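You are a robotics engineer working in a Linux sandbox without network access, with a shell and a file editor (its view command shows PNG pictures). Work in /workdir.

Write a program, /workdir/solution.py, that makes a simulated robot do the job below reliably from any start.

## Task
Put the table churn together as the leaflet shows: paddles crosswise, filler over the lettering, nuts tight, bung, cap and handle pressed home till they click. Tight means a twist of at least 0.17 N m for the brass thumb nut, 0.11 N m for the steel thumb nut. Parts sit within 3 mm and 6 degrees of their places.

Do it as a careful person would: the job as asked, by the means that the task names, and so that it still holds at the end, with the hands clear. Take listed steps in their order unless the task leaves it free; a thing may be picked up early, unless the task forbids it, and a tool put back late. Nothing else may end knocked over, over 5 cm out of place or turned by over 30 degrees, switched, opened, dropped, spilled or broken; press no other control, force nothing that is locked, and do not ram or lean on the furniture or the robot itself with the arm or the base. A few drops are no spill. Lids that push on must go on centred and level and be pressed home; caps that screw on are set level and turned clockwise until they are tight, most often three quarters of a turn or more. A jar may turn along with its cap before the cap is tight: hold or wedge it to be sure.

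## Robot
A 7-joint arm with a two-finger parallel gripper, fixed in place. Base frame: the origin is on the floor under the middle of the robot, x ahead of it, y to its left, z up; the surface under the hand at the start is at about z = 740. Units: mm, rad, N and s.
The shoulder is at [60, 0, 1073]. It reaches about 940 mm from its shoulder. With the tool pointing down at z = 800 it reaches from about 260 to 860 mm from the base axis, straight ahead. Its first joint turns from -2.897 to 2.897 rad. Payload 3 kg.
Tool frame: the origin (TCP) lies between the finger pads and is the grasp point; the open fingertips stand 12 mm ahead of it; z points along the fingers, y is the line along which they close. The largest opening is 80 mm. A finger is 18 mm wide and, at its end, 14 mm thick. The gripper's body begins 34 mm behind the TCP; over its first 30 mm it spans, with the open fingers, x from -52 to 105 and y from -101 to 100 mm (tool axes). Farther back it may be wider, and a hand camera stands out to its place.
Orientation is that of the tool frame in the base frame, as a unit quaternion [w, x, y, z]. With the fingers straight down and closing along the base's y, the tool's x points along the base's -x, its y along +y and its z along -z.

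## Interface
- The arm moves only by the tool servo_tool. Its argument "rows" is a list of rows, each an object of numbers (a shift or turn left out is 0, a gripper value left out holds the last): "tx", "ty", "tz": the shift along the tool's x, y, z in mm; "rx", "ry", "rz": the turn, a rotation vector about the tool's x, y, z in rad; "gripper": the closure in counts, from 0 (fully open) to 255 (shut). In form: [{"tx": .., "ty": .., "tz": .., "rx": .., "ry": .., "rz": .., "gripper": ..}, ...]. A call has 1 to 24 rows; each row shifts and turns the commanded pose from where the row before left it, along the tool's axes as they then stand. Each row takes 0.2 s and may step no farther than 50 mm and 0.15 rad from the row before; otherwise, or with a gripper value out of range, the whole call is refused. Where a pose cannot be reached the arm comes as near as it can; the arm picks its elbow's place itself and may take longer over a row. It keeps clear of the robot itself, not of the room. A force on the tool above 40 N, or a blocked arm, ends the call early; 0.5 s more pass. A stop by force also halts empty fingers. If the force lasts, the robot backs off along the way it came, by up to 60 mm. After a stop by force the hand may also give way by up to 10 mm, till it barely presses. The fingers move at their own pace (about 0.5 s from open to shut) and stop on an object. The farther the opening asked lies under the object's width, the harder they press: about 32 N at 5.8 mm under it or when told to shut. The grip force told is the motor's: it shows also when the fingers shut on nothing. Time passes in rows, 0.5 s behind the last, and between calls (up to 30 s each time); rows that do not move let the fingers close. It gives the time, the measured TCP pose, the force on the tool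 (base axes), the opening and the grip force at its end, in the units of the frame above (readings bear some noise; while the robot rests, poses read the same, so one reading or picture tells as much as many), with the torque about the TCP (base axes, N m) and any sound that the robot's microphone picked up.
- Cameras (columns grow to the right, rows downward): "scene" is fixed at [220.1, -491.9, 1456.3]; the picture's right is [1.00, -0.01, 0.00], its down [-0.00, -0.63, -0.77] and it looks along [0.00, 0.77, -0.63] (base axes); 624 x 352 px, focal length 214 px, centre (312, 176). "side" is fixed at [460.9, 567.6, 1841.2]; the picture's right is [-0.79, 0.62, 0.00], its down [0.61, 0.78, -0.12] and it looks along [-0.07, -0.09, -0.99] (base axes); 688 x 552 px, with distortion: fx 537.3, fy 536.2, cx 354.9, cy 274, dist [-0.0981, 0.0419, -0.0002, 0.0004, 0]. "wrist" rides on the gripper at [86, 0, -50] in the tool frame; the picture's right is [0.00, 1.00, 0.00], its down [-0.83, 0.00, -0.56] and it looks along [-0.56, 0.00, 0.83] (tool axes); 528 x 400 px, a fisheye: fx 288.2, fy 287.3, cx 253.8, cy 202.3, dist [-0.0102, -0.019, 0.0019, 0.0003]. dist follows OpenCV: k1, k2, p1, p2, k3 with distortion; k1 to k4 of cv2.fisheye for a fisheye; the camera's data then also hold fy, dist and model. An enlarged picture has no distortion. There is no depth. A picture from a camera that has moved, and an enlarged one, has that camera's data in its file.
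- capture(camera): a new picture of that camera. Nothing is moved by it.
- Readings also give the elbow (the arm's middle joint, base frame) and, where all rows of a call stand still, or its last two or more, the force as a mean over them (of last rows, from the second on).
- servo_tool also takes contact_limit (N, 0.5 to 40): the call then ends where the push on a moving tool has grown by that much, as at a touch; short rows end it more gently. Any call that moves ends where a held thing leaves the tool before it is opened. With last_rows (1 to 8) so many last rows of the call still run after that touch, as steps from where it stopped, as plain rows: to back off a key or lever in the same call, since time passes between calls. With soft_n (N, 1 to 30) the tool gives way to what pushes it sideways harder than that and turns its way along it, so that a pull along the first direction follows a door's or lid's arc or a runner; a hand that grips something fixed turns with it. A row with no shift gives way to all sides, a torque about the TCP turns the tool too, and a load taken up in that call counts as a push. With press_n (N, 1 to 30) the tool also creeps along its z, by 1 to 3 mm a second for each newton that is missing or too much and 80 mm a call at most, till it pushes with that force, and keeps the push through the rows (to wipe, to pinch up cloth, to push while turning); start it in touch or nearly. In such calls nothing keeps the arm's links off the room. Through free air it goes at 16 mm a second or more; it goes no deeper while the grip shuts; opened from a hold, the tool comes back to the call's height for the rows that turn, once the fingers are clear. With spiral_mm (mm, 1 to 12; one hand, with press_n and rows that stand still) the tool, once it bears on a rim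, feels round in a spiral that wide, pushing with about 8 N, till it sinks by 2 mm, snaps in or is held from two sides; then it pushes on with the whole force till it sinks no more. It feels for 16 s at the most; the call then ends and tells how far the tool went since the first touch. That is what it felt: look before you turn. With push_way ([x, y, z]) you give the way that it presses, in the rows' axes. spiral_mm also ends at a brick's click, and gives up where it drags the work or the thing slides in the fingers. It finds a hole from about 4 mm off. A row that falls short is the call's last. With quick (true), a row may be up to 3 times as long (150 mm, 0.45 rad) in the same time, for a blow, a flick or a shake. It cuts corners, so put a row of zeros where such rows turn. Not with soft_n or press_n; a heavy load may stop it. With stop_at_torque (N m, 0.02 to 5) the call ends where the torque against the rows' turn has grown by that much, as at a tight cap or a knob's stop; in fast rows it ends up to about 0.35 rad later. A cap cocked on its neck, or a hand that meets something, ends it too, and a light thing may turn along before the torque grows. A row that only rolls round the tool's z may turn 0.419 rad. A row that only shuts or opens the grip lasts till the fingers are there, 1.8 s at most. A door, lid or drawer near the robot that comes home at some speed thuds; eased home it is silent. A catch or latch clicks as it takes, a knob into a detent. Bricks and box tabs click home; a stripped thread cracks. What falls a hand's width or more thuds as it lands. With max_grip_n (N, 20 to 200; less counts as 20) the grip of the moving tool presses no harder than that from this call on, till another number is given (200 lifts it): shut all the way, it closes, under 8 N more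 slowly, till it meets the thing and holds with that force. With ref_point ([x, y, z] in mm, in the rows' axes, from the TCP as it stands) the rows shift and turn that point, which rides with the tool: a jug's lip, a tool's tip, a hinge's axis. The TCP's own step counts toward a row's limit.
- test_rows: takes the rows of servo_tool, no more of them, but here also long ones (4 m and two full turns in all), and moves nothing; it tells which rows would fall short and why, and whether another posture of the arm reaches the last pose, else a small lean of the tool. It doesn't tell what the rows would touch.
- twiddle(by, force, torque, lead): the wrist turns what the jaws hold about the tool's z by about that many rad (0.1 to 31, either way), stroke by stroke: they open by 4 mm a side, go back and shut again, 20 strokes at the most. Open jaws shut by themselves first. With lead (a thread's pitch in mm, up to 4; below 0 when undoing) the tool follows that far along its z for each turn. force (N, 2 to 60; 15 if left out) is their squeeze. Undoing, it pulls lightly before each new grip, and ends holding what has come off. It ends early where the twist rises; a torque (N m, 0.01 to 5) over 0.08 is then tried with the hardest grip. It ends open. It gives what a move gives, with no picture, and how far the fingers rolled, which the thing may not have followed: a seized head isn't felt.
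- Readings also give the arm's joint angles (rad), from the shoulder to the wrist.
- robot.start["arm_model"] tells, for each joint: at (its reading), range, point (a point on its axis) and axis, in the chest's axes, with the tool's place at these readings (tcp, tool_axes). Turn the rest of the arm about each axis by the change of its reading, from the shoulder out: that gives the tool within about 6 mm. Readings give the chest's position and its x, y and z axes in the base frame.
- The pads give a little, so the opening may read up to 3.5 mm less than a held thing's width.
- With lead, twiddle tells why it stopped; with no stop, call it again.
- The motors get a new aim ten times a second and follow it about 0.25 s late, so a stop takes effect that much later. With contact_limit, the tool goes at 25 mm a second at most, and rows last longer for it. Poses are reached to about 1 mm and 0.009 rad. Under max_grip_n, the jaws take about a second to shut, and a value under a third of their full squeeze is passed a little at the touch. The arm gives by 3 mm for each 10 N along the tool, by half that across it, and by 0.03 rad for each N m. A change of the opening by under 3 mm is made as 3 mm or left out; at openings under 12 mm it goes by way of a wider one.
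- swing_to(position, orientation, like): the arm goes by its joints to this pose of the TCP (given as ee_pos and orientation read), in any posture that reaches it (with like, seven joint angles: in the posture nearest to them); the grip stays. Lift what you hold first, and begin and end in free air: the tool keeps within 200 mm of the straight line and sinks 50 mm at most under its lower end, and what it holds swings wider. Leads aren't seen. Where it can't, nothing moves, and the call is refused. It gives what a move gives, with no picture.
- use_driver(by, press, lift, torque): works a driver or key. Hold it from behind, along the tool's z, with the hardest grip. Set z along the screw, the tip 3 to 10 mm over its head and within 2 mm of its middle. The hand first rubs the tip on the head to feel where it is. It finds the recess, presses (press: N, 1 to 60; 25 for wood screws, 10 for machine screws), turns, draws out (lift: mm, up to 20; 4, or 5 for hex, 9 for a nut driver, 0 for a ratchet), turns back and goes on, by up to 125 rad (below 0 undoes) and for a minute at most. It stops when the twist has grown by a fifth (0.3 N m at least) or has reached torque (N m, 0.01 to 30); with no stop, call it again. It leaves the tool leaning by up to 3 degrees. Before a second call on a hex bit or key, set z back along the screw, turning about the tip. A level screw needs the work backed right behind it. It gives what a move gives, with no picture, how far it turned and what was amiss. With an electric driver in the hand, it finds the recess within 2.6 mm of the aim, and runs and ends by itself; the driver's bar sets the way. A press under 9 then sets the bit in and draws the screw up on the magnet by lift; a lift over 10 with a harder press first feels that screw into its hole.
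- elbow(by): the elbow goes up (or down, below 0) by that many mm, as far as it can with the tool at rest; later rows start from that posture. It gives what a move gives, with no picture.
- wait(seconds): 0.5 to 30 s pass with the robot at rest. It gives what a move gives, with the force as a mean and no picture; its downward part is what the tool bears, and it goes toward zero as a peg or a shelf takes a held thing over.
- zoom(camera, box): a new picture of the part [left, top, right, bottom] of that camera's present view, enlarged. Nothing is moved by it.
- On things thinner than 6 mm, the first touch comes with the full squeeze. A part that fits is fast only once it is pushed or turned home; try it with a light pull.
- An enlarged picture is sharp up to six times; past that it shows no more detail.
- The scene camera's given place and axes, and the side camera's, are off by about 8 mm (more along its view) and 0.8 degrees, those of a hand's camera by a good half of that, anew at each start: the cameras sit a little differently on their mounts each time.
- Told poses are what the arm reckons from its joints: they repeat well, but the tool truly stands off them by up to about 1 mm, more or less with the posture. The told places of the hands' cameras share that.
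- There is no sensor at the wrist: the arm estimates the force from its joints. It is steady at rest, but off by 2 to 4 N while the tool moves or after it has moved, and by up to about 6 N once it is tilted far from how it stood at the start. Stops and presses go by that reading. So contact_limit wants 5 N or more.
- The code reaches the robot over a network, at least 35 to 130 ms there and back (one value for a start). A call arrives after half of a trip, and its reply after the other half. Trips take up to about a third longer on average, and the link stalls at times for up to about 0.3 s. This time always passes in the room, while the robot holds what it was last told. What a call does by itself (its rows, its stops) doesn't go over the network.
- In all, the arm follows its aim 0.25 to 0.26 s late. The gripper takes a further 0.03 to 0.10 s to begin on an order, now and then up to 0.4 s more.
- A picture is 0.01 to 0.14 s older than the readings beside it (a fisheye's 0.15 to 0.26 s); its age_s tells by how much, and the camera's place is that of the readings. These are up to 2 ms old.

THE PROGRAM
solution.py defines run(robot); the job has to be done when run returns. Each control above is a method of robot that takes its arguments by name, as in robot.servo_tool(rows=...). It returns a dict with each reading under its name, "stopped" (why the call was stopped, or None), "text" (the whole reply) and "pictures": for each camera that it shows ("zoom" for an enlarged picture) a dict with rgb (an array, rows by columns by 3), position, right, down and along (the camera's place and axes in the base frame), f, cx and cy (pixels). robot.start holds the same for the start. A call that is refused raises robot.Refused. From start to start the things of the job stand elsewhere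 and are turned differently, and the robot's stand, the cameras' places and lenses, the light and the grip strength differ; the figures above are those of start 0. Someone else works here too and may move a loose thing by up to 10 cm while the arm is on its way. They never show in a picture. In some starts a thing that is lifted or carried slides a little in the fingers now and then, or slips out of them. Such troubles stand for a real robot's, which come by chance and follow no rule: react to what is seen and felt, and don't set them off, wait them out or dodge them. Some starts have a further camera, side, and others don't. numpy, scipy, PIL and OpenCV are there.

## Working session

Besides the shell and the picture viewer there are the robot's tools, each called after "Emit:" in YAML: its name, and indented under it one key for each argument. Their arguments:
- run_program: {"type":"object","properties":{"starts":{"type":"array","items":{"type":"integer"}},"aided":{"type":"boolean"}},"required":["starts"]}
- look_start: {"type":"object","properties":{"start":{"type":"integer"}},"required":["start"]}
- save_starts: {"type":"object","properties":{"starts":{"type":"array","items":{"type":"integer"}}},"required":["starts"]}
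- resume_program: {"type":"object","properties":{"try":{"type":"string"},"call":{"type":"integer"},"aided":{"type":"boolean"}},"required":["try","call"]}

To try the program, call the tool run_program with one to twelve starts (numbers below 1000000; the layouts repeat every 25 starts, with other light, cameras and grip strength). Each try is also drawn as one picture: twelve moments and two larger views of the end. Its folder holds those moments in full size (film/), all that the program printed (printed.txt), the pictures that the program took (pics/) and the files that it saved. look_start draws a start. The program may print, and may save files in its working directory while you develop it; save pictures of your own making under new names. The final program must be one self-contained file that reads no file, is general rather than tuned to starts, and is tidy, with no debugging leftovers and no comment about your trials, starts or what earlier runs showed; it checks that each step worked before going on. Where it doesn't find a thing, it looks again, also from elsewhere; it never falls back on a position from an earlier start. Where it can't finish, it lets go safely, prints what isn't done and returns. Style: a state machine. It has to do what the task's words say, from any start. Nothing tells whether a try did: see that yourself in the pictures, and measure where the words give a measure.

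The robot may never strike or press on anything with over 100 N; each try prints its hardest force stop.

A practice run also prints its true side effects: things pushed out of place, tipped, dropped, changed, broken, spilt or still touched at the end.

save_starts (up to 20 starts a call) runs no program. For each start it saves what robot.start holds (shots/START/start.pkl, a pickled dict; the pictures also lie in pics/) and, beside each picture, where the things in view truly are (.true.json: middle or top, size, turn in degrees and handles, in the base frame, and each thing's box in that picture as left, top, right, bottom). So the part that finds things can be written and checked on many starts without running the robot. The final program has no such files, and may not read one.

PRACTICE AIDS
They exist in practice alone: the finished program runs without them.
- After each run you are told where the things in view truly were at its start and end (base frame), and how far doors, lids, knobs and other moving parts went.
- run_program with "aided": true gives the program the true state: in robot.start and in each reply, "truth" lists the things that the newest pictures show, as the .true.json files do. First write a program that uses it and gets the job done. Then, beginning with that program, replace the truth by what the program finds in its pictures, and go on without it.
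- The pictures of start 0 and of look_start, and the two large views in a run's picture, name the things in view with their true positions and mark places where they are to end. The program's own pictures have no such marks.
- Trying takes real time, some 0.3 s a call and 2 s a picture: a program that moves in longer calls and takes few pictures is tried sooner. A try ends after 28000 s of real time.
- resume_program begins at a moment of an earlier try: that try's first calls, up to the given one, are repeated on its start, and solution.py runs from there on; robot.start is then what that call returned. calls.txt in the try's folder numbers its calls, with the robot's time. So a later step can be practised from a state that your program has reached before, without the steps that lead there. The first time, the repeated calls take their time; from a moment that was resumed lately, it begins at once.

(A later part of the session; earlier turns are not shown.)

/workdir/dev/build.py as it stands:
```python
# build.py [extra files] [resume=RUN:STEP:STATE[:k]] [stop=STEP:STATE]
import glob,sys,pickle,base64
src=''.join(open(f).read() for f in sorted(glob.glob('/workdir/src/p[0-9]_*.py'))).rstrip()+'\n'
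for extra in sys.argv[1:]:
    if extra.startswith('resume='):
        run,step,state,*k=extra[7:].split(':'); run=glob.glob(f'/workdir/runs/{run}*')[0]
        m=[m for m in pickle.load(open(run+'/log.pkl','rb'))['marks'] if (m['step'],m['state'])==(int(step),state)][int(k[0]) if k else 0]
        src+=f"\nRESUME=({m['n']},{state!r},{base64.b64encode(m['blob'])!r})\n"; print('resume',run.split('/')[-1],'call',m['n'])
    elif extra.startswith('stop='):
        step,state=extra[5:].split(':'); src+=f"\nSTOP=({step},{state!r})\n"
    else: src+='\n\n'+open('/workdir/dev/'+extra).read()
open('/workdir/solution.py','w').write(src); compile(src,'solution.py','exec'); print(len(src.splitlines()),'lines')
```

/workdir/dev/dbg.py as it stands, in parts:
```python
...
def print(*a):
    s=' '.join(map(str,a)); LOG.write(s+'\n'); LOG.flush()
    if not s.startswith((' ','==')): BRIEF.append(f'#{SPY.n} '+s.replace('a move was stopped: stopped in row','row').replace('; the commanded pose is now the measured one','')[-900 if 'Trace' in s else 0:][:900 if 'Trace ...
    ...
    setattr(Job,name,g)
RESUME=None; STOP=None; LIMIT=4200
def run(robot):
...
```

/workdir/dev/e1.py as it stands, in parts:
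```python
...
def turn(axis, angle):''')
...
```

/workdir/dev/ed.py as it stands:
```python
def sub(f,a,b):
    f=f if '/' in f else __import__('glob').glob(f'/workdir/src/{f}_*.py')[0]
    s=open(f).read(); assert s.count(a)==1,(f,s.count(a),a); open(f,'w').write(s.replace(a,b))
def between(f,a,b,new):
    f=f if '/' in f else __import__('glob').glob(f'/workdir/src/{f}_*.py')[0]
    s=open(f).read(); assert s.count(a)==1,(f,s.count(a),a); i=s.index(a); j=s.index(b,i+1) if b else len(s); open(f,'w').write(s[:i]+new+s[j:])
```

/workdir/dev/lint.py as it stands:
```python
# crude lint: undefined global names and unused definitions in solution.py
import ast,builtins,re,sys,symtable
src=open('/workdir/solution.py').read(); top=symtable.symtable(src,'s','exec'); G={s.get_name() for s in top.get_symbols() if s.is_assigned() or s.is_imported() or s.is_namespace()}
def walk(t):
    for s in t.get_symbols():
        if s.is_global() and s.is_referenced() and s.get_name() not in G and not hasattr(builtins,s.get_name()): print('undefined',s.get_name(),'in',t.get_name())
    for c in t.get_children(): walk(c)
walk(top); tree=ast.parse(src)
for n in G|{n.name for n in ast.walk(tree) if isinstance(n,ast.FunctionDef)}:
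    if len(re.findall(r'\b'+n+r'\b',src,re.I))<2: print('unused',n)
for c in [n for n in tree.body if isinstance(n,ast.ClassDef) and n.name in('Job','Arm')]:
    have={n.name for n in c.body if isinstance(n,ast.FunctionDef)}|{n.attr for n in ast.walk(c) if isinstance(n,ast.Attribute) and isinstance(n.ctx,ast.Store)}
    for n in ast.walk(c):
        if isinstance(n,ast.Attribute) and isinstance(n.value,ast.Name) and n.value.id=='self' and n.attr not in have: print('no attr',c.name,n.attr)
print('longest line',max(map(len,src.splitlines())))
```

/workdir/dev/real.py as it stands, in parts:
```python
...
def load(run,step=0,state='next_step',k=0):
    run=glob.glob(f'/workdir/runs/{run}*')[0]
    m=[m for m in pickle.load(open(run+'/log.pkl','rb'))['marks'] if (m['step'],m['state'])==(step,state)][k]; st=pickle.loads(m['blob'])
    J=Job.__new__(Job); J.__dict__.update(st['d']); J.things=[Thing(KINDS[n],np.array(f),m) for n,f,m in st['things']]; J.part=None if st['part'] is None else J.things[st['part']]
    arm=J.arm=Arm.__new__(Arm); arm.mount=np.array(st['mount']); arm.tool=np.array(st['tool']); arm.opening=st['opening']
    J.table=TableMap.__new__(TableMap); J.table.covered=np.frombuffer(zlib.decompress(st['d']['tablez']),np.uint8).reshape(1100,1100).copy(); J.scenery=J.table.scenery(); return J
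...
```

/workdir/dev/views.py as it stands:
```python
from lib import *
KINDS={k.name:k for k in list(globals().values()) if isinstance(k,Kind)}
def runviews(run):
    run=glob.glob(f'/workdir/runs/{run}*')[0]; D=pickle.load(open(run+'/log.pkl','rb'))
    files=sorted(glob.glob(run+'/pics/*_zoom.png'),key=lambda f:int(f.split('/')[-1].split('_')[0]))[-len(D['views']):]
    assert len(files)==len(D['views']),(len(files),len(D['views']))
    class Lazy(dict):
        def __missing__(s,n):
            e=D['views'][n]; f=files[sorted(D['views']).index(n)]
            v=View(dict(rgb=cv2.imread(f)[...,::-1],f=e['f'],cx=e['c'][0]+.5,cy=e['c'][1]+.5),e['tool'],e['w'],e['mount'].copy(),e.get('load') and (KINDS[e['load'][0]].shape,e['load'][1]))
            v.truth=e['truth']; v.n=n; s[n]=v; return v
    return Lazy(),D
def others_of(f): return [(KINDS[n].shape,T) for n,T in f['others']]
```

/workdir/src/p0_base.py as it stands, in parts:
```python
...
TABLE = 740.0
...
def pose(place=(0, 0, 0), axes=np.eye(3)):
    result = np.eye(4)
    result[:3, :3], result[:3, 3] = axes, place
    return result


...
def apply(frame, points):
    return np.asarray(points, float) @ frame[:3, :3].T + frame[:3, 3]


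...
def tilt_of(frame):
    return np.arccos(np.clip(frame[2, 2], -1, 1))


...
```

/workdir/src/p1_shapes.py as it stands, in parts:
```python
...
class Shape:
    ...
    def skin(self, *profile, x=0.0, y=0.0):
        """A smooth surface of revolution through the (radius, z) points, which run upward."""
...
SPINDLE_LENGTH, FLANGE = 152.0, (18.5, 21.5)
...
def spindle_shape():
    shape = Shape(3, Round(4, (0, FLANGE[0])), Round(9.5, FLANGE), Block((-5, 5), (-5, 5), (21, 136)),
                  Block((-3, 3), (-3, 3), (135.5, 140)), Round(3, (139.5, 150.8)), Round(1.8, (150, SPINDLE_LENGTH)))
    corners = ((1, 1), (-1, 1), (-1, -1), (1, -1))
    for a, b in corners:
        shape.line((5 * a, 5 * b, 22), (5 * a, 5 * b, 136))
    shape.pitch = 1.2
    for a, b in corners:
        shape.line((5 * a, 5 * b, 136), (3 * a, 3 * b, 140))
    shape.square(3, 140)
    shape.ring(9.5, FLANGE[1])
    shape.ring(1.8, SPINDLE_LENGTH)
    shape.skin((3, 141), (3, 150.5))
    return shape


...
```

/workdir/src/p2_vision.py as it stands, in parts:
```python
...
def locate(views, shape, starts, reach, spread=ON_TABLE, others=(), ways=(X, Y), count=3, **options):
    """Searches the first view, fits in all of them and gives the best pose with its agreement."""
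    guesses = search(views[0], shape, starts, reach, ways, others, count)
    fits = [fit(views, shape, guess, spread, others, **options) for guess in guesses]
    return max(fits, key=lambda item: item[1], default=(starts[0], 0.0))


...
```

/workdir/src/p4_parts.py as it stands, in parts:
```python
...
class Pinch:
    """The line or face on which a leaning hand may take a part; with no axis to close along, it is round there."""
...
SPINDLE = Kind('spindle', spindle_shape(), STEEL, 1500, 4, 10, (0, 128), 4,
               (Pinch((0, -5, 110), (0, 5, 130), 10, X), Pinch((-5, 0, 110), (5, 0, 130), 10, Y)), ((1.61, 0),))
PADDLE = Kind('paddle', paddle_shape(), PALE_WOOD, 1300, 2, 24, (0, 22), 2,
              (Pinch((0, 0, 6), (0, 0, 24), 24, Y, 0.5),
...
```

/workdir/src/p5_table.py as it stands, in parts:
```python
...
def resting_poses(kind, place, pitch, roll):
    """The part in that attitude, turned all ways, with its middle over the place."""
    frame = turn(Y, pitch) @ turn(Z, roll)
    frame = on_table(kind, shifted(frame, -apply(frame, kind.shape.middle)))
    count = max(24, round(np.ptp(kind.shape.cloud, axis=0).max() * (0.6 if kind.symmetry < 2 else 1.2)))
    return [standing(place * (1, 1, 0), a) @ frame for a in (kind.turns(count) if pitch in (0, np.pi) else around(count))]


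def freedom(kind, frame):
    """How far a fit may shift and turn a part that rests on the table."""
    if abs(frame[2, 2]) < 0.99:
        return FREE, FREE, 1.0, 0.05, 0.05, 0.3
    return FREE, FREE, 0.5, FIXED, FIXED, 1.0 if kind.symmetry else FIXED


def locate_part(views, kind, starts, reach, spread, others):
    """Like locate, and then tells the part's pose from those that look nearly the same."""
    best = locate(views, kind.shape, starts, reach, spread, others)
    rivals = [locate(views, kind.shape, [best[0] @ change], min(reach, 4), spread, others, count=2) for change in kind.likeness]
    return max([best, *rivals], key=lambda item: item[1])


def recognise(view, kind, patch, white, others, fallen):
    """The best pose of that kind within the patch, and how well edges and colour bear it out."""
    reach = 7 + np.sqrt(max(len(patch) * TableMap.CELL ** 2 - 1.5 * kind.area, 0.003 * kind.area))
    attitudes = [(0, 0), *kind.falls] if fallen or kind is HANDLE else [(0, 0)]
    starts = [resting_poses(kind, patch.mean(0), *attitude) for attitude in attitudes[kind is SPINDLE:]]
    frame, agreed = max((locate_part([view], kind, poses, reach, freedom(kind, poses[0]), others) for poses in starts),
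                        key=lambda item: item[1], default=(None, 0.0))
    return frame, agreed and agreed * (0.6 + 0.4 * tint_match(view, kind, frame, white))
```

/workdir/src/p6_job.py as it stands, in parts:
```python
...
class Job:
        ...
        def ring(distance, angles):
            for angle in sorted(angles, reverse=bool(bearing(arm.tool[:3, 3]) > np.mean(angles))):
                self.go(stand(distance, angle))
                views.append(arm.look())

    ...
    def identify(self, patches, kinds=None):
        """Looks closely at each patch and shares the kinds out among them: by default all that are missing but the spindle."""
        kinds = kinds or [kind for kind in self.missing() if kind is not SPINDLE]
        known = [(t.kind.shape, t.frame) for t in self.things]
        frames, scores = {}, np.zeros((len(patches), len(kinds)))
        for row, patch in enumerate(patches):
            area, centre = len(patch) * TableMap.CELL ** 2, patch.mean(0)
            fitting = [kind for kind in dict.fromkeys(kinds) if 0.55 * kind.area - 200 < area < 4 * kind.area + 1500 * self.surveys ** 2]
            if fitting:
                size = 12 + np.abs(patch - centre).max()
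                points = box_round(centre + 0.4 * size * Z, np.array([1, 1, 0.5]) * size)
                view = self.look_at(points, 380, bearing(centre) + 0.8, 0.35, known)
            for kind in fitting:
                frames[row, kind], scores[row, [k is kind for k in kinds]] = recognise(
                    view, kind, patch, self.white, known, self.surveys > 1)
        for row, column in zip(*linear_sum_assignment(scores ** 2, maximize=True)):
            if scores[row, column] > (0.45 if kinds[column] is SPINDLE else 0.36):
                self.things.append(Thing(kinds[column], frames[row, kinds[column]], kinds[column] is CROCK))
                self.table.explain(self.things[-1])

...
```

View /workdir/pics/m.png

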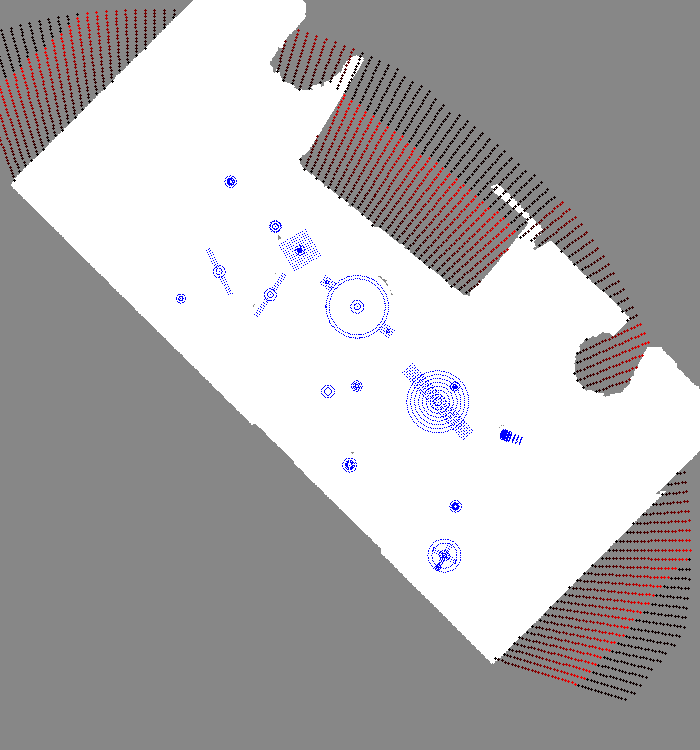

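```bash
cd /workdir/dev; sed -i "s#run=glob.glob(f'/workdir/runs/{run}\*')\[0\]#run=sorted(glob.glob(f'/workdir/runs/{run}*'))[0]#" views.py real.py; sed -i "s#    V,D=runviews(run+.*#    V,D=runviews(run)#" t_sp.py; python3 t_sp.py; python3 real.py 031_start1
```

```text
031_start1 235 (137.0, 98) 0.58 t90 a-131 3.0 1s | 0.48 t94 a-132 9.0 1s | 0.52 t93 a-132 10.0 1s
031_start1 238 [] 0.28 t87 a43  1s | 0.21 t92 a-135  1s | 0.35 t92 a-136  1s
031_start1 240 [] 0.26 t90 a78  1s | 0.20 t90 a78  1s | 0.29 t95 a-105  1s
031_start1 243 (137.0, 98) 0.51 t91 a-131 7.0 1s | 0.48 t93 a-132 8.0 1s | 0.47 t89 a-130 3.0 1s
031_start1 327 (137.0, 98) 0.46 t90 a49 13.0 1s | 0.36 t88 a-130 13.0 1s | 0.55 t91 a-131 5.0 1s
031_start1 330 [] 0.28 t87 a43  1s | 0.22 t94 a-136  1s | 0.33 t93 a-136  1s
031_start1 332 [] 0.27 t91 a77  1s | 0.20 t90 a78  1s | 0.20 t91 a-154  1s
031_start1 335 (137.0, 98) 0.45 t86 a48 24.0 1s | 0.50 t98 a-133 11.0 1s | 0.68 t94 a-132 10.0 1s
031_start1 468 [] 0.36 t88 a51  1s | 0.26 t91 a52  1s | 0.44 t87 a-128  1s
031_start1 471 [] 0.26 t91 a77  1s | 0.19 t91 a78  1s | 0.24 t86 a-59  1s
031_start1 535 [] 0.29 t93 a-136  1s | 0.23 t94 a-136  1s | 0.35 t92 a44  1s
031_start1 537 [] 0.26 t93 a77  1s | 0.19 t90 a78  1s | 0.20 t95 a125  1s
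031_start1 603 [] 0.34 t88 a51  1s | 0.28 t91 a-129  1s | 0.37 t91 a-129  1s
031_start1 605 [] 0.26 t92 a77  1s | 0.20 t90 a78  1s | 0.34 t97 a120  1s
031_start1 668 [] 0.34 t88 a51  1s | 0.26 t94 a-129  1s | 0.40 t90 a-129  1s
031_start1 670 [] 0.27 t92 a77  1s | 0.19 t91 a78  1s | 0.25 t94 a121  1s
031_start1 738 [] 0.28 t87 a43  1s | 0.26 t96 a-137  1s | 0.34 t92 a-136  1s
031_start1 740 [] 0.25 t91 a78  1s | 0.20 t94 a-104  1s | 0.28 t94 a-105  1s
031_start1 808 [] 0.27 t87 a43  1s | 0.25 t96 a-137  1s | 0.39 t92 a-136  1s
031_start1 810 [] 0.26 t91 a77  1s | 0.20 t90 a78  1s | 0.16 t94 a128  1s
031_start3 177 [] 0.37 t91 a136  1s | 0.27 t95 a-36  1s | 0.35 t95 a-42  1s
031_start3 179 [] 0.30 t92 a108  1s | 0.36 t91 a136  1s | 0.26 t90 a-124  1s
031_start3 181 [] 0.34 t92 a-115  1s | 0.38 t92 a64  1s | 0.31 t90 a-116  1s
031_start3 183 [] 0.48 t92 a136  1s | 0.41 t93 a-42  1s | 0.30 t89 a118  1s
031_start3 185 [] 0.26 t92 a101  1s | 0.28 t93 a-69  1s | 0.31 t92 a-55  1s
031_start3 188 [] 0.34 t93 a-57  1s | 0.26 t92 a122  1s | 0.30 t86 a113  1s
031_start3 191 [] 0.30 t92 a109  1s | 0.29 t92 a-43  1s | 0.38 t92 a63  1s
031_start3 244 [] 0.47 t94 a61  1s | 0.35 t91 a-120  1s | 0.40 t96 a-122  1s
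031_start3 247 [] 0.29 t97 a-55  1s | 0.24 t93 a136  1s | 0.24 t93 a-36  1s
031_start3 296 (59.0, 92) 0.51 t91 a60 22.0 1s | 0.46 t90 a-121 13.0 1s | 0.61 t89 a-120 3.0 1s
031_start3 299 [] 0.42 t92 a60  1s | 0.34 t91 a-121  1s | 0.32 t89 a60  1s
031_start3 302 [] 0.31 t92 a-56  1s | 0.33 t92 a-57  1s | 0.22 t92 a135  1s
031_start3 305 (59.0, 92) 0.49 t89 a59 22.0 1s | 0.42 t90 a-121 13.0 1s | 0.68 t91 a-121 2.0 1s
031_start3 389 [] 0.48 t92 a136  1s | 0.35 t92 a-43  1s | 0.27 t91 a-52  1s
031_start3 391 [] 0.27 t97 a-56  1s | 0.28 t90 a123  1s | 0.30 t90 a-68  1s
031_start3 394 [] 0.32 t92 a109  1s | 0.28 t93 a-43  1s | 0.29 t92 a-115  1s
031_start3 397 (-166.0, 92) 0.35 t89 a-166 30.0 1s | 0.32 t92 a14 32.0 1s | 0.30 t86 a12 20.0 1s
031_start3 400 [] 0.33 t93 a-115  1s | 0.38 t94 a-117  1s | 0.29 t91 a-116  1s
031_start3 402 [] 0.47 t93 a135  1s | 0.34 t92 a-43  1s | 0.28 t93 a-63  1s
031_start3 404 [] 0.25 t93 a103  1s | 0.27 t92 a-73  1s | 0.32 t92 a-55  1s
031_start3 407 [] 0.30 t92 a109  1s | 0.37 t91 a136  1s | 0.32 t92 a-116  1s
031_start3 409 [] 0.32 t92 a-57  1s | 0.27 t92 a-57  1s | 0.31 t90 a-69  1s
031_start3 468 [] 0.31 t91 a136  1s | 0.27 t92 a135  1s | 0.37 t92 a135  1s
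031_start3 471 [] 0.28 t92 a-57  1s | 0.26 t92 a136  1s | 0.23 t93 a-31  1s
031_start3 475 (-166.0, 92) 0.36 t91 a14 40.0 1s | 0.31 t91 a14 40.0 1s | 0.46 t92 a135 62.0 1s
031_start3 526 [] 0.40 t92 a60  1s | 0.34 t92 a-120  1s | 0.44 t92 a-120  1s
031_start3 529 [] 0.34 t95 a-56  1s | 0.34 t91 a123  1s | 0.23 t93 a95  1s
031_start3 580 [] 0.47 t92 a136  1s | 0.33 t92 a-43  1s | 0.45 t94 a-42  1s
031_start3 582 [] 0.33 t93 a-57  1s | 0.29 t92 a136  1s | 0.28 t92 a-71  1s
031_start3 585 (-166.0, 92) 0.27 t94 a-163 34.0 1s | 0.32 t92 a14 28.0 1s | 0.62 t93 a14 1.0 1s
031_start3 588 [] 0.48 t93 a135  1s | 0.28 t90 a-44  1s | 0.28 t92 a-64  1s
031_start3 590 [] 0.26 t92 a109  1s | 0.30 t94 a-69  1s | 0.34 t91 a124  1s
031_start3 593 [] 0.33 t94 a-56  1s | 0.28 t98 a-56  1s | 0.31 t90 a-69  1s
031_start3 596 [] 0.31 t92 a109  1s | 0.28 t92 a-81  1s | 0.43 t92 a64  1s
031_start3 647 [] 0.48 t92 a136  1s | 0.34 t92 a-43  1s | 0.27 t92 a-43  1s
031_start3 649 [] 0.28 t92 a163  1s | 0.30 t95 a169  1s | 0.29 t91 a-41  1s
031_start3 651 [] 0.28 t95 a-57  1s | 0.27 t93 a121  1s | 0.29 t91 a125  1s
031_start3 654 [] 0.46 t93 a65  0s | 0.32 t93 a-54  0s | 0.41 t94 a-42  1s
031_start3 657 [] 0.45 t93 a135  1s | 0.42 t93 a135  1s | 0.45 t92 a-43  1s
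031_start3 659 [] 0.27 t91 a161  1s | 0.30 t95 a169  1s | 0.26 t89 a-42  1s
031_start3 661 [] 0.32 t91 a-58  1s | 0.26 t91 a-57  1s | 0.29 t94 a108  1s
031_start3 664 [] 0.49 t91 a-60  1s | 0.43 t91 a-60  1s | 0.46 t91 a-59  1s
031_start3 668 (-166.0, 92) 0.36 t91 a14 39.0 1s | 0.37 t93 a-167 28.0 1s | 0.47 t91 a-45 68.0 1s
031_start3 724 [] 0.42 t92 a-121  1s | 0.36 t91 a60  1s | 0.46 t92 a-121  1s
031_start3 727 [] 0.29 t94 a-57  1s | 0.26 t93 a-56  1s | 0.28 t92 a-101  1s
031_start3 781 [] 0.46 t93 a135  1s | 0.33 t91 a136  1s | 0.42 t91 a-43  1s
031_start3 783 [] 0.32 t91 a-57  1s | 0.25 t93 a-57  1s | 0.32 t97 a111  1s
031_start3 786 [] 0.31 t92 a109  1s | 0.36 t91 a136  1s | 0.28 t92 a54  1s
031_start3 788 [] 0.34 t91 a-115  1s | 0.38 t93 a64  1s | 0.27 t92 a-117  1s
031_start3 790 [] 0.49 t92 a136  1s | 0.32 t93 a-43  1s | 0.31 t87 a118  1s
031_start3 792 [] 0.25 t92 a111  1s | 0.29 t92 a97  1s | 0.32 t92 a-56  1s
031_start3 795 [] 0.31 t93 a-58  1s | 0.23 t92 a129  1s | 0.31 t89 a110  1s
031_start3 798 [] 0.30 t92 a109  1s | 0.26 t94 a-41  1s | 0.38 t93 a64  1s
031_start4 135 (56.0, 92) 0.45 t92 a146 11.0 1s | 0.60 t93 a146 1.0 1s | 0.60 t92 a146 1.0 1s
031_start4 138 [] 0.41 t92 a65  1s | 0.32 t92 a-115  1s | 0.32 t90 a66  1s
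031_start4 140 [] 0.27 t97 a-53  1s | 0.29 t93 a125  1s | 0.26 t94 a-99  1s
031_start4 143 (56.0, 92) 0.33 t92 a144 2.0 1s | 0.58 t92 a146 1.0 1s | 0.58 t92 a146 1.0 1s
031_start5 142 (135.0, 92) 0.55 t91 a-135 5.0 1s | 0.43 t92 a-135 12.0 1s | 0.74 t93 a-135 1.0 1s
031_start5 145 [] 0.25 t91 a74  1s | 0.18 t96 a76  1s | 0.28 t93 a-108  1s
031_start5 149 (135.0, 92) 0.74 t91 a-135 3.0 1s | 0.64 t91 a-135 3.0 1s | 0.76 t92 a-135 1.0 1s
031_start11 145 (135.0, 101) 0.42 t95 a152 14.0 1s | 0.36 t92 a152 12.0 1s | 0.38 t90 a-27 12.0 1s
031_start11 148 [] 0.35 t90 a-126  1s | 0.29 t91 a54  1s | 0.45 t91 a-127  1s
031_start11 150 [] 0.37 t93 a-45  1s | 0.31 t93 a-45  1s | 0.28 t92 a-117  1s
031_start11 153 (135.0, 101) 0.27 t92 a153 12.0 1s | 0.24 t90 a-27 12.0 1s | 0.31 t93 a152 13.0 1s
031_start11 198 (135.0, 101) 0.20 t91 a156 20.0 1s | 0.22 t93 a-26 16.0 1s | 0.32 t92 a153 12.0 1s
031_start11 201 [] 0.25 t93 a-60  1s | 0.21 t92 a121  1s | 0.25 t90 a121  1s
031_start11 251 [] 0.37 t92 a54  1s | 0.32 t93 a-126  1s | 0.46 t94 a-126  1s
031_start11 253 [] 0.25 t92 a63  1s | 0.23 t96 a-118  1s | 0.29 t94 a63  1s
031_start11 309 (135.0, 101) 0.41 t94 a152 14.0 1s | 0.38 t94 a152 14.0 1s | 0.38 t94 a152 14.0 1s
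031_start11 312 [] 0.36 t91 a54  1s | 0.29 t90 a54  1s | 0.45 t93 a-127  1s
031_start11 315 [] 0.29 t92 a119  1s | 0.25 t92 a-60  1s | 0.31 t93 a-73  1s
031_start11 318 (135.0, 101) 0.28 t92 a153 11.0 1s | 0.24 t90 a-27 9.0 1s | 0.30 t92 a153 11.0 1s
031_start11 371 (135.0, 101) 0.38 t94 a152 13.0 1s | 0.34 t94 a152 13.0 1s | 0.33 t93 a153 12.0 1s
031_start11 374 [] 0.26 t92 a62  1s | 0.25 t93 a-117  1s | 0.33 t94 a-117  1s
031_start11 377 (135.0, 101) 0.26 t91 a153 20.0 1s | 0.20 t93 a-26 16.0 1s | 0.35 t89 a-27 15.0 1s
031_start11 425 [] 0.39 t92 a55  1s | 0.31 t93 a-126  1s | 0.48 t92 a-126  1s
031_start11 427 [] 0.27 t91 a63  1s | 0.24 t94 a-118  1s | 0.30 t95 a-117  1s
031_start11 475 (135.0, 101) 0.41 t94 a152 14.0 1s | 0.38 t93 a152 12.0 1s | 0.32 t93 a152 12.0 1s
031_start11 478 [] 0.27 t93 a119  1s | 0.25 t92 a-60  1s | 0.26 t95 a107  1s
031_start11 481 (135.0, 101) 0.28 t92 a152 12.0 1s | 0.25 t90 a-27 9.0 1s | 0.32 t92 a153 12.0 1s
031_start11 526 (135.0, 101) 0.32 t92 a152 12.0 1s | 0.32 t92 a152 12.0 1s | 0.32 t92 a152 11.0 1s
031_start11 529 [] 0.43 t93 a55  1s | 0.34 t92 a55  1s | 0.45 t92 a-125  1s
031_start11 531 [] 0.26 t91 a63  1s | 0.25 t92 a-117  1s | 0.33 t93 a-118  1s
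031_start11 581 [] 0.38 t91 a54  1s | 0.35 t94 a-126  1s | 0.47 t93 a-126  1s
031_start11 583 [] 0.28 t92 a63  1s | 0.25 t93 a-117  1s | 0.32 t96 a-118  1s
031_start11 635 (135.0, 101) 0.39 t94 a152 13.0 1s | 0.35 t94 a152 13.0 1s | 0.35 t94 a152 13.0 1s
031_start11 638 [] 0.37 t92 a54  1s | 0.31 t91 a-126  1s | 0.46 t93 a-126  1s
031_start11 641 [] 0.25 t92 a63  1s | 0.26 t94 a-117  1s | 0.27 t92 a63  1s
031_start11 644 (135.0, 101) 0.39 t94 a152 13.0 1s | 0.34 t93 a152 13.0 1s | 0.34 t93 a152 13.0 1s
031_start1 ['first paddle r=431 w24 -5>-5 t0.0', 'lid r=830 w26 18>18 t0.0', 'second brass nut r=707 w22 5>5 t0.0', 'wheel r=705 w20 5>5 t0.0', 'handle r=545 w21 -41>44 t0.0']
```

```bash
cd /workdir/dev; cat > e9.py <<'E'
from ed import *
sub('p1','''    shape.ring(9.5, FLANGE[1])
''','''    for ring in ((3.5, 0), (9.5, FLANGE[0]), (9.5, FLANGE[1])):
        shape.ring(*ring)
    shape.skin((4, 1), (4, FLANGE[0] - 1))
''')
sub('p4','''Pinch((-5, 0, 110), (5, 0, 130), 10, Y)), ((1.61, 0),))''','''Pinch((-5, 0, 110), (5, 0, 130), 10, Y)),
               ((1.61, 0), (1.75, 0), (1.47, 0)), (pose(158 * Z) @ turn(X, np.pi),))''')
sub('p5','''0.003 * kind.area))
''','''0.003 * kind.area)) + 22 * (kind is SPINDLE)
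''')
sub('p6','''                size = 12 + np.abs(patch - centre).max()
''','''                size = max(12 + np.abs(patch - centre).max(), 105 * (SPINDLE in kinds))
''')
sub('p6','(0.45 if kinds[column] is SPINDLE else 0.36)','(0.5 if kinds[column] is SPINDLE else 0.36)')
E
python3 e9.py; cat > t_sp2.py <<'E'
from views import *
import re
SPINDLE_TINT=None
for run,ns in (('031_start1',(235,243,327,335,468)),('031_start3',(296,305,585,183,580,657)),('031_start4',(135,143)),('031_start5',(142,149)),('031_start11',(145,309,148,425))):
    V,D=runviews(run)
    for l in open(f'/workdir/runs/{run}/log.txt'):
        m=re.match(r'\s+patch#(\d+) A=(\d+) \[\s*(-?\d+)\.\s+(-?\d+)\.\].*spindle=([\d.]+)',l)
        if not m or int(m[1]) not in ns: continue
        n,A,x,y=map(int,m.groups()[:4]); v=V[n]; c=np.array([x,y,TABLE]); out=[]
        tr=[t for t in v.truth if t['name']=='churn spindle' and np.hypot(t['centre'][0]-x,t['centre'][1]-y)<60]
        for att in SPINDLE.falls:
            P=resting_poses(SPINDLE,c,*att)
            T,s=locate_part([v],SPINDLE,P,31,freedom(SPINDLE,P[0]),())
            err=np.linalg.norm(apply(T,76*Z)-tr[0]['centre']).round() if tr else ''
            out.append(f'{s:.2f} t{np.degrees(tilt_of(T)):.0f} a{np.degrees(np.arctan2(T[1,2],T[0,2])):.0f} {err}')
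        print(run,n,tr and (tr[0]['yaw'],tr[0].get('tilt')),' | '.join(out),flush=True)
# standing fits, old against new
res=[]
for run in ('030_start20','030_start22','031_start4'):
    V,D=runviews(run)
    for f in [f for f in D['fits'] if f['shape']=='spindle'][::2]:
        vs=[V[n] for n in f['views']]
        for v in vs: v.mount=f['mount']
        T,s=locate(vs,SPINDLE.shape,f['starts'],f['reach'],f['spread'],others_of(f),*f['a'],**f['k'])
        res.append((round(f['s'],2),round(s,2),round(float(np.linalg.norm(apply(T,152*Z)-apply(f['T'],152*Z))),1)))
    V.clear()
print(res)
E
timeout 560 python3 t_sp2.py
```

```text
031_start1 235 (137.0, 98) 0.46 t92 a-131 8.0 | 0.63 t102 a-134 1.0 | 0.46 t85 a-129 2.0
031_start1 243 (137.0, 98) 0.45 t91 a-131 7.0 | 0.63 t101 a-134 1.0 | 0.51 t85 a-129 1.0
031_start1 327 (137.0, 98) 0.54 t88 a-130 3.0 | 0.65 t99 a-133 4.0 | 0.52 t85 a-129 1.0
031_start1 335 (137.0, 98) 0.60 t88 a-130 1.0 | 0.72 t99 a-133 5.0 | 0.59 t86 a-130 1.0
031_start1 468 [] 0.44 t88 a-128  | 0.44 t97 a-129  | 0.35 t79 a-126 
031_start3 183 [] 0.25 t93 a140  | 0.38 t80 a-48  | 0.46 t86 a-45 
031_start3 296 (59.0, 92) 0.61 t89 a-120 3.0 | 0.64 t99 a-123 11.0 | 0.62 t89 a-120 3.0
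031_start3 305 (59.0, 92) 0.62 t92 a-121 2.0 | 0.63 t99 a-123 10.0 | 0.60 t88 a-120 3.0
031_start3 580 [] 0.28 t87 a-46  | 0.33 t100 a-39  | 0.40 t95 a134 
031_start3 585 (-166.0, 92) 0.44 t92 a14 6.0 | 0.48 t101 a16 10.0 | 0.43 t86 a12 7.0
031_start3 657 [] 0.32 t86 a119  | 0.44 t104 a-38  | 0.29 t91 a118 
031_start4 135 (56.0, 92) 0.60 t92 a146 1.0 | 0.48 t100 a145 10.0 | 0.47 t86 a147 6.0
031_start4 143 (56.0, 92) 0.58 t92 a146 1.0 | 0.42 t100 a145 10.0 | 0.38 t81 a147 12.0
031_start5 142 (135.0, 92) 0.74 t93 a-135 1.0 | 0.57 t103 a-138 6.0 | 0.64 t87 a-133 6.0
031_start5 149 (135.0, 92) 0.76 t92 a-135 1.0 | 0.64 t82 a44 11.0 | 0.72 t90 a-134 1.0
031_start11 145 (135.0, 101) 0.36 t90 a153 10.0 | 0.44 t99 a151 2.0 | 0.37 t93 a-26 14.0
031_start11 148 [] 0.45 t90 a-126  | 0.43 t100 a-127  | 0.46 t97 a-127 
031_start11 309 (135.0, 101) 0.38 t89 a-27 14.0 | 0.51 t101 a150 3.0 | 0.36 t86 a154 6.0
031_start11 425 [] 0.46 t90 a-126  | 0.47 t100 a-127  | 0.48 t99 a-127 
[(np.float64(0.66), np.float64(0.64), 0.0), (np.float64(0.6), np.float64(0.6), 0.2), (np.float64(0.71), np.float64(0.71), 0.0), (np.float64(0.6), np.float64(0.6), 0.0), (np.float64(0.63), np.float64(0.63), 0.0), (np.float64(0.67), np.float64(0.67), 0.0), (np.float64(0.67), np.float64(0.67), 0.0), (np.float64(0.69), np.float64(0.66), 0.1), (np.float64(0.64), np.float64(0.63), 0.0), (np.float64(0.63), np.float64(0.63), 0.0), (np.float64(0.65), np.float64(0.65), 0.0), (np.float64(0.72), np.float64(0.72), 0.0), (np.float64(0.68), np.float64(0.68), 0.0), (np.float64(0.6), np.float64(0.6), 0.0), (np.float64(0.78), np.float64(0.75), 0.0), (np.float64(0.13), np.float64(0.12), 0.3), (np.float64(0.18), np.float64(0.18), 2.1), (np.float64(0.7), np.float64(0.72), 0.1), (np.float64(0.7), np.float64(0.66), 0.0), (np.float64(0.7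), np.float64(0.7), 0.0), (np.float64(0.64), np.float64(0.64), 0.0), (np.float64(0.79), np.float64(0.79), 0.0)]
```

```bash
cd /workdir/dev; python3 - <<'E'
from ed import *
sub('p4','((1.61, 0), (1.75, 0), (1.47, 0))','((1.61, 0), (1.75, 0))')
E
python3 build.py; python3 lint.py; python3 build.py dbg.py; sed -i 's/^RESUME=None; STOP=None; LIMIT=4200/RESUME=None; STOP=None; LIMIT=6000/' dbg.py; python3 build.py dbg.py; python3 -c "import ast;ast.parse(open('../solution.py').read())"
```

```text
2035 lines
longest line 143
2164 lines
2164 lines
```

Emit:
run_program:
  starts: [11,12,13,14,16,24]
  aided: true

```text
start 11: the program ran to its end; ended at 1783 s after 730 calls; force stops 0; side effects: none; picture: runs/032_start11/film.png
truly, at the start (base frame, mm): churn crock middle [538.0, 426.0, 804.0], turned -96.0 degrees; churn spindle middle [412.0, 549.0, 821.0], turned -45.0 degrees; churn paddle middle [370.0, 669.0, 752.0], turned -125.0 degrees; churn paddle middle [197.0, 632.0, 752.0], turned 82.0 degrees; paddle collar middle [291.0, 706.0, 747.0], turned 151.0 degrees; churn lid middle [743.0, 307.0, 767.0], turned -90.0 degrees; churn pinion middle [487.0, 659.0, 750.0], turned -110.0 degrees; crank wheel middle [385.0, 328.0, 760.0], turned 20.0 degrees; brass thumb nut middle [288.0, 361.0, 747.0], turned -25.0 degrees; brass thumb nut middle [641.0, 132.0, 747.0], turned -152.0 degrees; spindle cap middle [307.0, 592.0, 748.0], turned 109.0 degrees; steel thumb nut middle [746.0, 80.0, 746.0], turned -147.0 degrees; crank handle middle [487.0, 236.0, 750.0], turned -138.0 degrees; filler bung middle [331.0, 475.0, 752.0], turned 79.0 degrees
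truly, at the end (base frame, mm): churn crock middle [543.0, 423.0, 804.0], turned -99.0 degrees; churn spindle middle [543.0, 423.0, 824.0], turned -94.0 degrees; churn paddle middle [543.0, 423.0, 820.0], turned 179.0 degrees; churn paddle middle [543.0, 423.0, 782.0], turned 88.0 degrees; paddle collar middle [542.0, 423.0, 801.0], turned 119.0 degrees; churn lid middle [543.0, 423.0, 867.0], turned -99.0 degrees; churn pinion middle [542.0, 422.0, 872.0], turned 176.0 degrees; crank wheel middle [588.0, 416.0, 882.0], turned 132.0 degrees; brass thumb nut middle [530.0, 346.0, 859.0], turned -28.0 degrees; brass thumb nut middle [556.0, 500.0, 859.0], turned -150.0 degrees; spindle cap middle [543.0, 423.0, 897.0], turned 88.0 degrees; steel thumb nut middle [589.0, 416.0, 889.0], turned -46.0 degrees; crank handle middle [570.0, 436.0, 907.0], turned -45.0 degrees; filler bung middle [507.0, 429.0, 852.0], turned -20.0 degrees; table churn leaflet middle [678.0, 695.0, 873.0], turned -46.0 degrees; spindle holder middle [416.0, 551.0, 749.0], turned -60.0 degrees
#615 handle: the part is not where it was seen
#730 The churn is put together. wall=1890 rss=340

start 12: the program ran to its end; ended at 1645 s after 699 calls; force stops 0; side effects: none; picture: runs/032_start12/film.png
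truly, at the start (base frame, mm): churn crock middle [634.0, 393.0, 804.0], turned 48.0 degrees; churn spindle middle [484.0, 561.0, 821.0], turned -4.0 degrees; churn paddle middle [332.0, 512.0, 752.0], turned 140.0 degrees; churn paddle middle [349.0, 623.0, 752.0], turned 114.0 degrees; paddle collar middle [133.0, 578.0, 747.0], turned 84.0 degrees; churn lid middle [756.0, 272.0, 767.0], turned -149.0 degrees; churn pinion middle [430.0, 344.0, 750.0], turned 139.0 degrees; crank wheel middle [599.0, 163.0, 760.0], turned -131.0 degrees; brass thumb nut middle [452.0, 420.0, 747.0], turned 4.0 degrees; brass thumb nut middle [572.0, 263.0, 747.0], turned 31.0 degrees; spindle cap middle [341.0, 419.0, 748.0], turned 150.0 degrees; steel thumb nut middle [928.0, 120.0, 746.0], turned 86.0 degrees; crank handle middle [658.0, 51.0, 750.0], turned -80.0 degrees; filler bung middle [550.0, 515.0, 752.0], turned -178.0 degrees
truly, at the end (base frame, mm): churn crock middle [630.0, 398.0, 804.0], turned 46.0 degrees; churn spindle middle [630.0, 398.0, 824.0], turned -42.0 degrees; churn paddle middle [630.0, 398.0, 782.0], turned 49.0 degrees; churn paddle middle [630.0, 398.0, 820.0], turned 139.0 degrees; paddle collar middle [630.0, 398.0, 801.0], turned 46.0 degrees; churn lid middle [631.0, 398.0, 867.0], turned 46.0 degrees; churn pinion middle [631.0, 398.0, 872.0], turned 48.0 degrees; crank wheel middle [598.0, 429.0, 882.0], turned -81.0 degrees; brass thumb nut middle [684.0, 454.0, 860.0], turned -51.0 degrees; brass thumb nut middle [576.0, 342.0, 859.0], turned -47.0 degrees; spindle cap middle [630.0, 398.0, 897.0], turned 137.0 degrees; steel thumb nut middle [598.0, 430.0, 889.0], turned -29.0 degrees; crank handle middle [602.0, 403.0, 907.0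], turned -126.0 degrees; filler bung middle [657.0, 372.0, 852.0], turned -13.0 degrees; table churn leaflet middle [774.0, 587.0, 873.0], turned -40.0 degrees; spindle holder middle [485.0, 565.0, 749.0], turned -19.0 degrees
#118 first paddle: the part has slipped out of the fingers
#699 The churn is put together. wall=1694 rss=341

start 13: the program ran to its end; ended at 1845 s after 797 calls; force stops 0; side effects: none; picture: runs/032_start13/film.png
truly, at the start (base frame, mm): churn crock middle [397.0, 524.0, 804.0], turned -45.0 degrees; churn spindle middle [455.0, 637.0, 821.0], turned 4.0 degrees; churn paddle middle [128.0, 702.0, 752.0], turned -91.0 degrees; churn paddle middle [269.0, 766.0, 752.0], turned 128.0 degrees; paddle collar middle [321.0, 625.0, 747.0], turned -22.0 degrees; churn lid middle [633.0, 303.0, 767.0], turned -138.0 degrees; churn pinion middle [222.0, 640.0, 750.0], turned -19.0 degrees; crank wheel middle [626.0, 464.0, 760.0], turned -137.0 degrees; brass thumb nut middle [499.0, 554.0, 747.0], turned 32.0 degrees; brass thumb nut middle [290.0, 378.0, 747.0], turned 73.0 degrees; spindle cap middle [251.0, 549.0, 748.0], turned 42.0 degrees; steel thumb nut middle [448.0, 336.0, 746.0], turned -19.0 degrees; crank handle middle [799.0, 249.0, 750.0], turned 91.0 degrees; filler bung middle [331.0, 453.0, 752.0], turned 48.0 degrees
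truly, at the end (base frame, mm): churn crock middle [396.0, 522.0, 804.0], turned -46.0 degrees; churn spindle middle [396.0, 522.0, 824.0], turned -44.0 degrees; churn paddle middle [396.0, 522.0, 782.0], turned -45.0 degrees; churn paddle middle [396.0, 522.0, 820.0], turned 45.0 degrees; paddle collar middle [396.0, 521.0, 801.0], turned -96.0 degrees; churn lid middle [396.0, 522.0, 867.0], turned -46.0 degrees; churn pinion middle [396.0, 522.0, 872.0], turned -43.0 degrees; crank wheel middle [429.0, 553.0, 882.0], turned -102.0 degrees; brass thumb nut middle [342.0, 578.0, 859.0], turned -46.0 degrees; brass thumb nut middle [451.0, 466.0, 859.0], turned 131.0 degrees; spindle cap middle [396.0, 522.0, 897.0], turned 103.0 degrees; steel thumb nut middle [429.0, 554.0, 889.0], turned -5.0 degrees; crank handle middle [424.0, 527.0, 907.0], turned 79.0 degrees; filler bung middle [370.0, 497.0, 852.0], turned 92.0 degrees; spindle holder middle [456.0, 640.0, 749.0], turned -11.0 degrees; table churn leaflet middle [568.0, 792.0, 873.0], turned -47.0 degrees
#110 first paddle: the part is not where it was seen
#700 handle: the part is not where it was seen
#797 The churn is put together. wall=1861 rss=335

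start 14: the program ran to its end; ended at 1492 s after 690 calls; force stops 0; side effects: churn crock on the floor; churn paddle1 on the floor; churn paddle2 on the floor; churn lid on the floor; churn nut2 on the floor; picture: runs/032_start14/film.png
truly, at the start (base frame, mm): churn crock middle [613.0, 396.0, 804.0], turned -119.0 degrees; churn spindle middle [501.0, 584.0, 821.0], turned 4.0 degrees; churn paddle middle [447.0, 493.0, 752.0], turned 109.0 degrees; churn paddle middle [254.0, 508.0, 752.0], turned 60.0 degrees; paddle collar middle [450.0, 657.0, 747.0], turned 106.0 degrees; churn lid middle [808.0, 217.0, 767.0], turned -52.0 degrees; churn pinion middle [395.0, 290.0, 750.0], turned 0.0 degrees; crank wheel middle [632.0, 169.0, 760.0], turned 106.0 degrees; brass thumb nut middle [485.0, 712.0, 747.0], turned 104.0 degrees; brass thumb nut middle [512.0, 282.0, 747.0], turned -2.0 degrees; spindle cap middle [412.0, 439.0, 748.0], turned -169.0 degrees; steel thumb nut middle [689.0, 107.0, 746.0], turned -92.0 degrees; crank handle middle [428.0, 224.0, 750.0], turned 91.0 degrees; filler bung middle [669.0, 261.0, 752.0], turned 147.0 degrees; spindle holder middle [502.0, 588.0, 749.0], turned -11.0 degrees
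truly, at the end (base frame, mm): churn crock middle [-738.0, 96.0, 62.0], turned 141.0 degrees; churn spindle middle [-759.0, 73.0, 59.0], turned -34.0 degrees; churn paddle middle [-756.0, 77.0, 58.0], turned -34.0 degrees; churn paddle middle [-732.0, 106.0, 60.0], turned -41.0 degrees; paddle collar middle [-744.0, 91.0, 59.0], turned -56.0 degrees; churn lid middle [-780.0, 45.0, 61.0], turned 139.0 degrees; churn pinion middle [395.0, 290.0, 750.0], turned 0.0 degrees; crank wheel middle [632.0, 169.0, 760.0], turned 106.0 degrees; brass thumb nut middle [-720.0, 3.0, 91.0], turned -41.0 degrees; brass thumb nut middle [-829.0, 98.0, 32.0], turned 141.0 degrees; spindle cap middle [412.0, 439.0, 748.0], turned -169.0 degrees; steel thumb nut middle [689.0, 107.0, 746.0], turned -92.0 degrees; crank handle middle [428.0, 224.0, 750.0], turned 91.0 degrees; filler bung middle [669.0, 261.0, 752.0], turned 147.0 degrees; table churn leaflet middle [771.0, 571.0, 873.0], turned -39.0 degrees
#449 second brass nut: the part has slipped out of the fingers
#488 second brass nut: the churn is not found
#527 second brass nut: the churn is not found
#566 second brass nut: the churn is not found
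#605 second brass nut: the churn is not found
#642 second brass nut: the churn is not found
#681 second brass nut: the churn is not found
#690 Not done: second brass nut, bung, pinion, cap, wheel, steel nut, handle. wall=1344 rss=362

start 16: the program ran to its end; ended at 1710 s after 713 calls; force stops 0; side effects: none; picture: runs/032_start16/film.png
truly, at the start (base frame, mm): churn crock middle [573.0, 452.0, 804.0], turned 106.0 degrees; churn spindle middle [486.0, 615.0, 821.0], turned -19.0 degrees; churn paddle middle [279.0, 690.0, 752.0], turned 78.0 degrees; churn paddle middle [135.0, 599.0, 752.0], turned 96.0 degrees; paddle collar middle [424.0, 535.0, 747.0], turned -175.0 degrees; churn lid middle [716.0, 193.0, 767.0], turned 179.0 degrees; churn pinion middle [381.0, 635.0, 750.0], turned -104.0 degrees; crank wheel middle [600.0, 45.0, 760.0], turned -99.0 degrees; brass thumb nut middle [166.0, 699.0, 747.0], turned -61.0 degrees; brass thumb nut middle [569.0, 131.0, 747.0], turned -113.0 degrees; spindle cap middle [435.0, 722.0, 748.0], turned 78.0 degrees; steel thumb nut middle [790.0, 74.0, 746.0], turned 71.0 degrees; crank handle middle [491.0, 301.0, 750.0], turned -88.0 degrees; filler bung middle [326.0, 495.0, 752.0], turned -120.0 degrees; spindle holder middle [488.0, 618.0, 749.0], turned -34.0 degrees
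truly, at the end (base frame, mm): churn crock middle [570.0, 447.0, 804.0], turned 107.0 degrees; churn spindle middle [569.0, 447.0, 824.0], turned 18.0 degrees; paddle collar middle [570.0, 446.0, 801.0], turned 149.0 degrees; churn lid middle [569.0, 447.0, 867.0], turned 107.0 degrees; churn pinion middle [570.0, 447.0, 872.0], turned -162.0 degrees; crank wheel middle [525.0, 433.0, 882.0], turned -20.0 degrees; brass thumb nut middle [592.0, 372.0, 859.0], turned -105.0 degrees; brass thumb nut middle [547.0, 522.0, 859.0], turned -47.0 degrees; spindle cap middle [569.0, 446.0, 897.0], turned 124.0 degrees; steel thumb nut middle [525.0, 434.0, 889.0], turned 45.0 degrees; crank handle middle [551.0, 424.0, 907.0], turned -46.0 degrees; filler bung middle [604.0, 457.0, 852.0], turned 166.0 degrees; table churn leaflet middle [746.0, 633.0, 873.0], turned -50.0 degrees; spindle holder middle [488.0, 618.0, 749.0], turned -34.0 degrees
#142 collar: the part is not where it was seen
#713 The churn is put together. wall=1725 rss=339

start 24: the program ran to its end; ended at 1663 s after 694 calls; force stops 1, the hardest at 40 N; side effects: none; picture: runs/032_start24/film.png
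truly, at the start (base frame, mm): churn crock middle [433.0, 421.0, 804.0], turned -42.0 degrees; churn spindle middle [403.0, 597.0, 821.0], turned -9.0 degrees; churn paddle middle [547.0, 501.0, 752.0], turned -86.0 degrees; churn paddle middle [331.0, 310.0, 752.0], turned 68.0 degrees; paddle collar middle [155.0, 683.0, 747.0], turned 20.0 degrees; churn lid middle [655.0, 296.0, 767.0], turned -66.0 degrees; churn pinion middle [118.0, 641.0, 750.0], turned 24.0 degrees; crank wheel middle [504.0, 173.0, 760.0], turned -79.0 degrees; brass thumb nut middle [177.0, 491.0, 747.0], turned -137.0 degrees; brass thumb nut middle [358.0, 209.0, 747.0], turned -39.0 degrees; spindle cap middle [304.0, 622.0, 748.0], turned -113.0 degrees; steel thumb nut middle [628.0, 137.0, 746.0], turned -9.0 degrees; crank handle middle [683.0, 92.0, 750.0], turned 83.0 degrees; filler bung middle [257.0, 576.0, 752.0], turned -34.0 degrees
truly, at the end (base frame, mm): churn crock middle [430.0, 421.0, 804.0], turned -40.0 degrees; churn spindle middle [430.0, 421.0, 824.0], turned -39.0 degrees; churn paddle middle [430.0, 421.0, 820.0], turned -130.0 degrees; churn paddle middle [430.0, 421.0, 782.0], turned 140.0 degrees; paddle collar middle [429.0, 420.0, 801.0], turned -7.0 degrees; churn lid middle [430.0, 421.0, 867.0], turned -40.0 degrees; churn pinion middle [430.0, 422.0, 872.0], turned -39.0 degrees; crank wheel middle [460.0, 456.0, 882.0], turned -103.0 degrees; brass thumb nut middle [370.0, 471.0, 859.0], turned -161.0 degrees; brass thumb nut middle [489.0, 371.0, 859.0], turned 44.0 degrees; spindle cap middle [430.0, 421.0, 897.0], turned -138.0 degrees; steel thumb nut middle [460.0, 456.0, 889.0], turned 50.0 degrees; crank handle middle [454.0, 430.0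, 907.0], turned 91.0 degrees; filler bung middle [407.0, 393.0, 852.0], turned -74.0 degrees; spindle holder middle [404.0, 600.0, 749.0], turned -24.0 degrees; table churn leaflet middle [684.0, 595.0, 873.0], turned -46.0 degrees
#231 lid: the part is not where it was seen
#694 The churn is put together. wall=1676 rss=359
```

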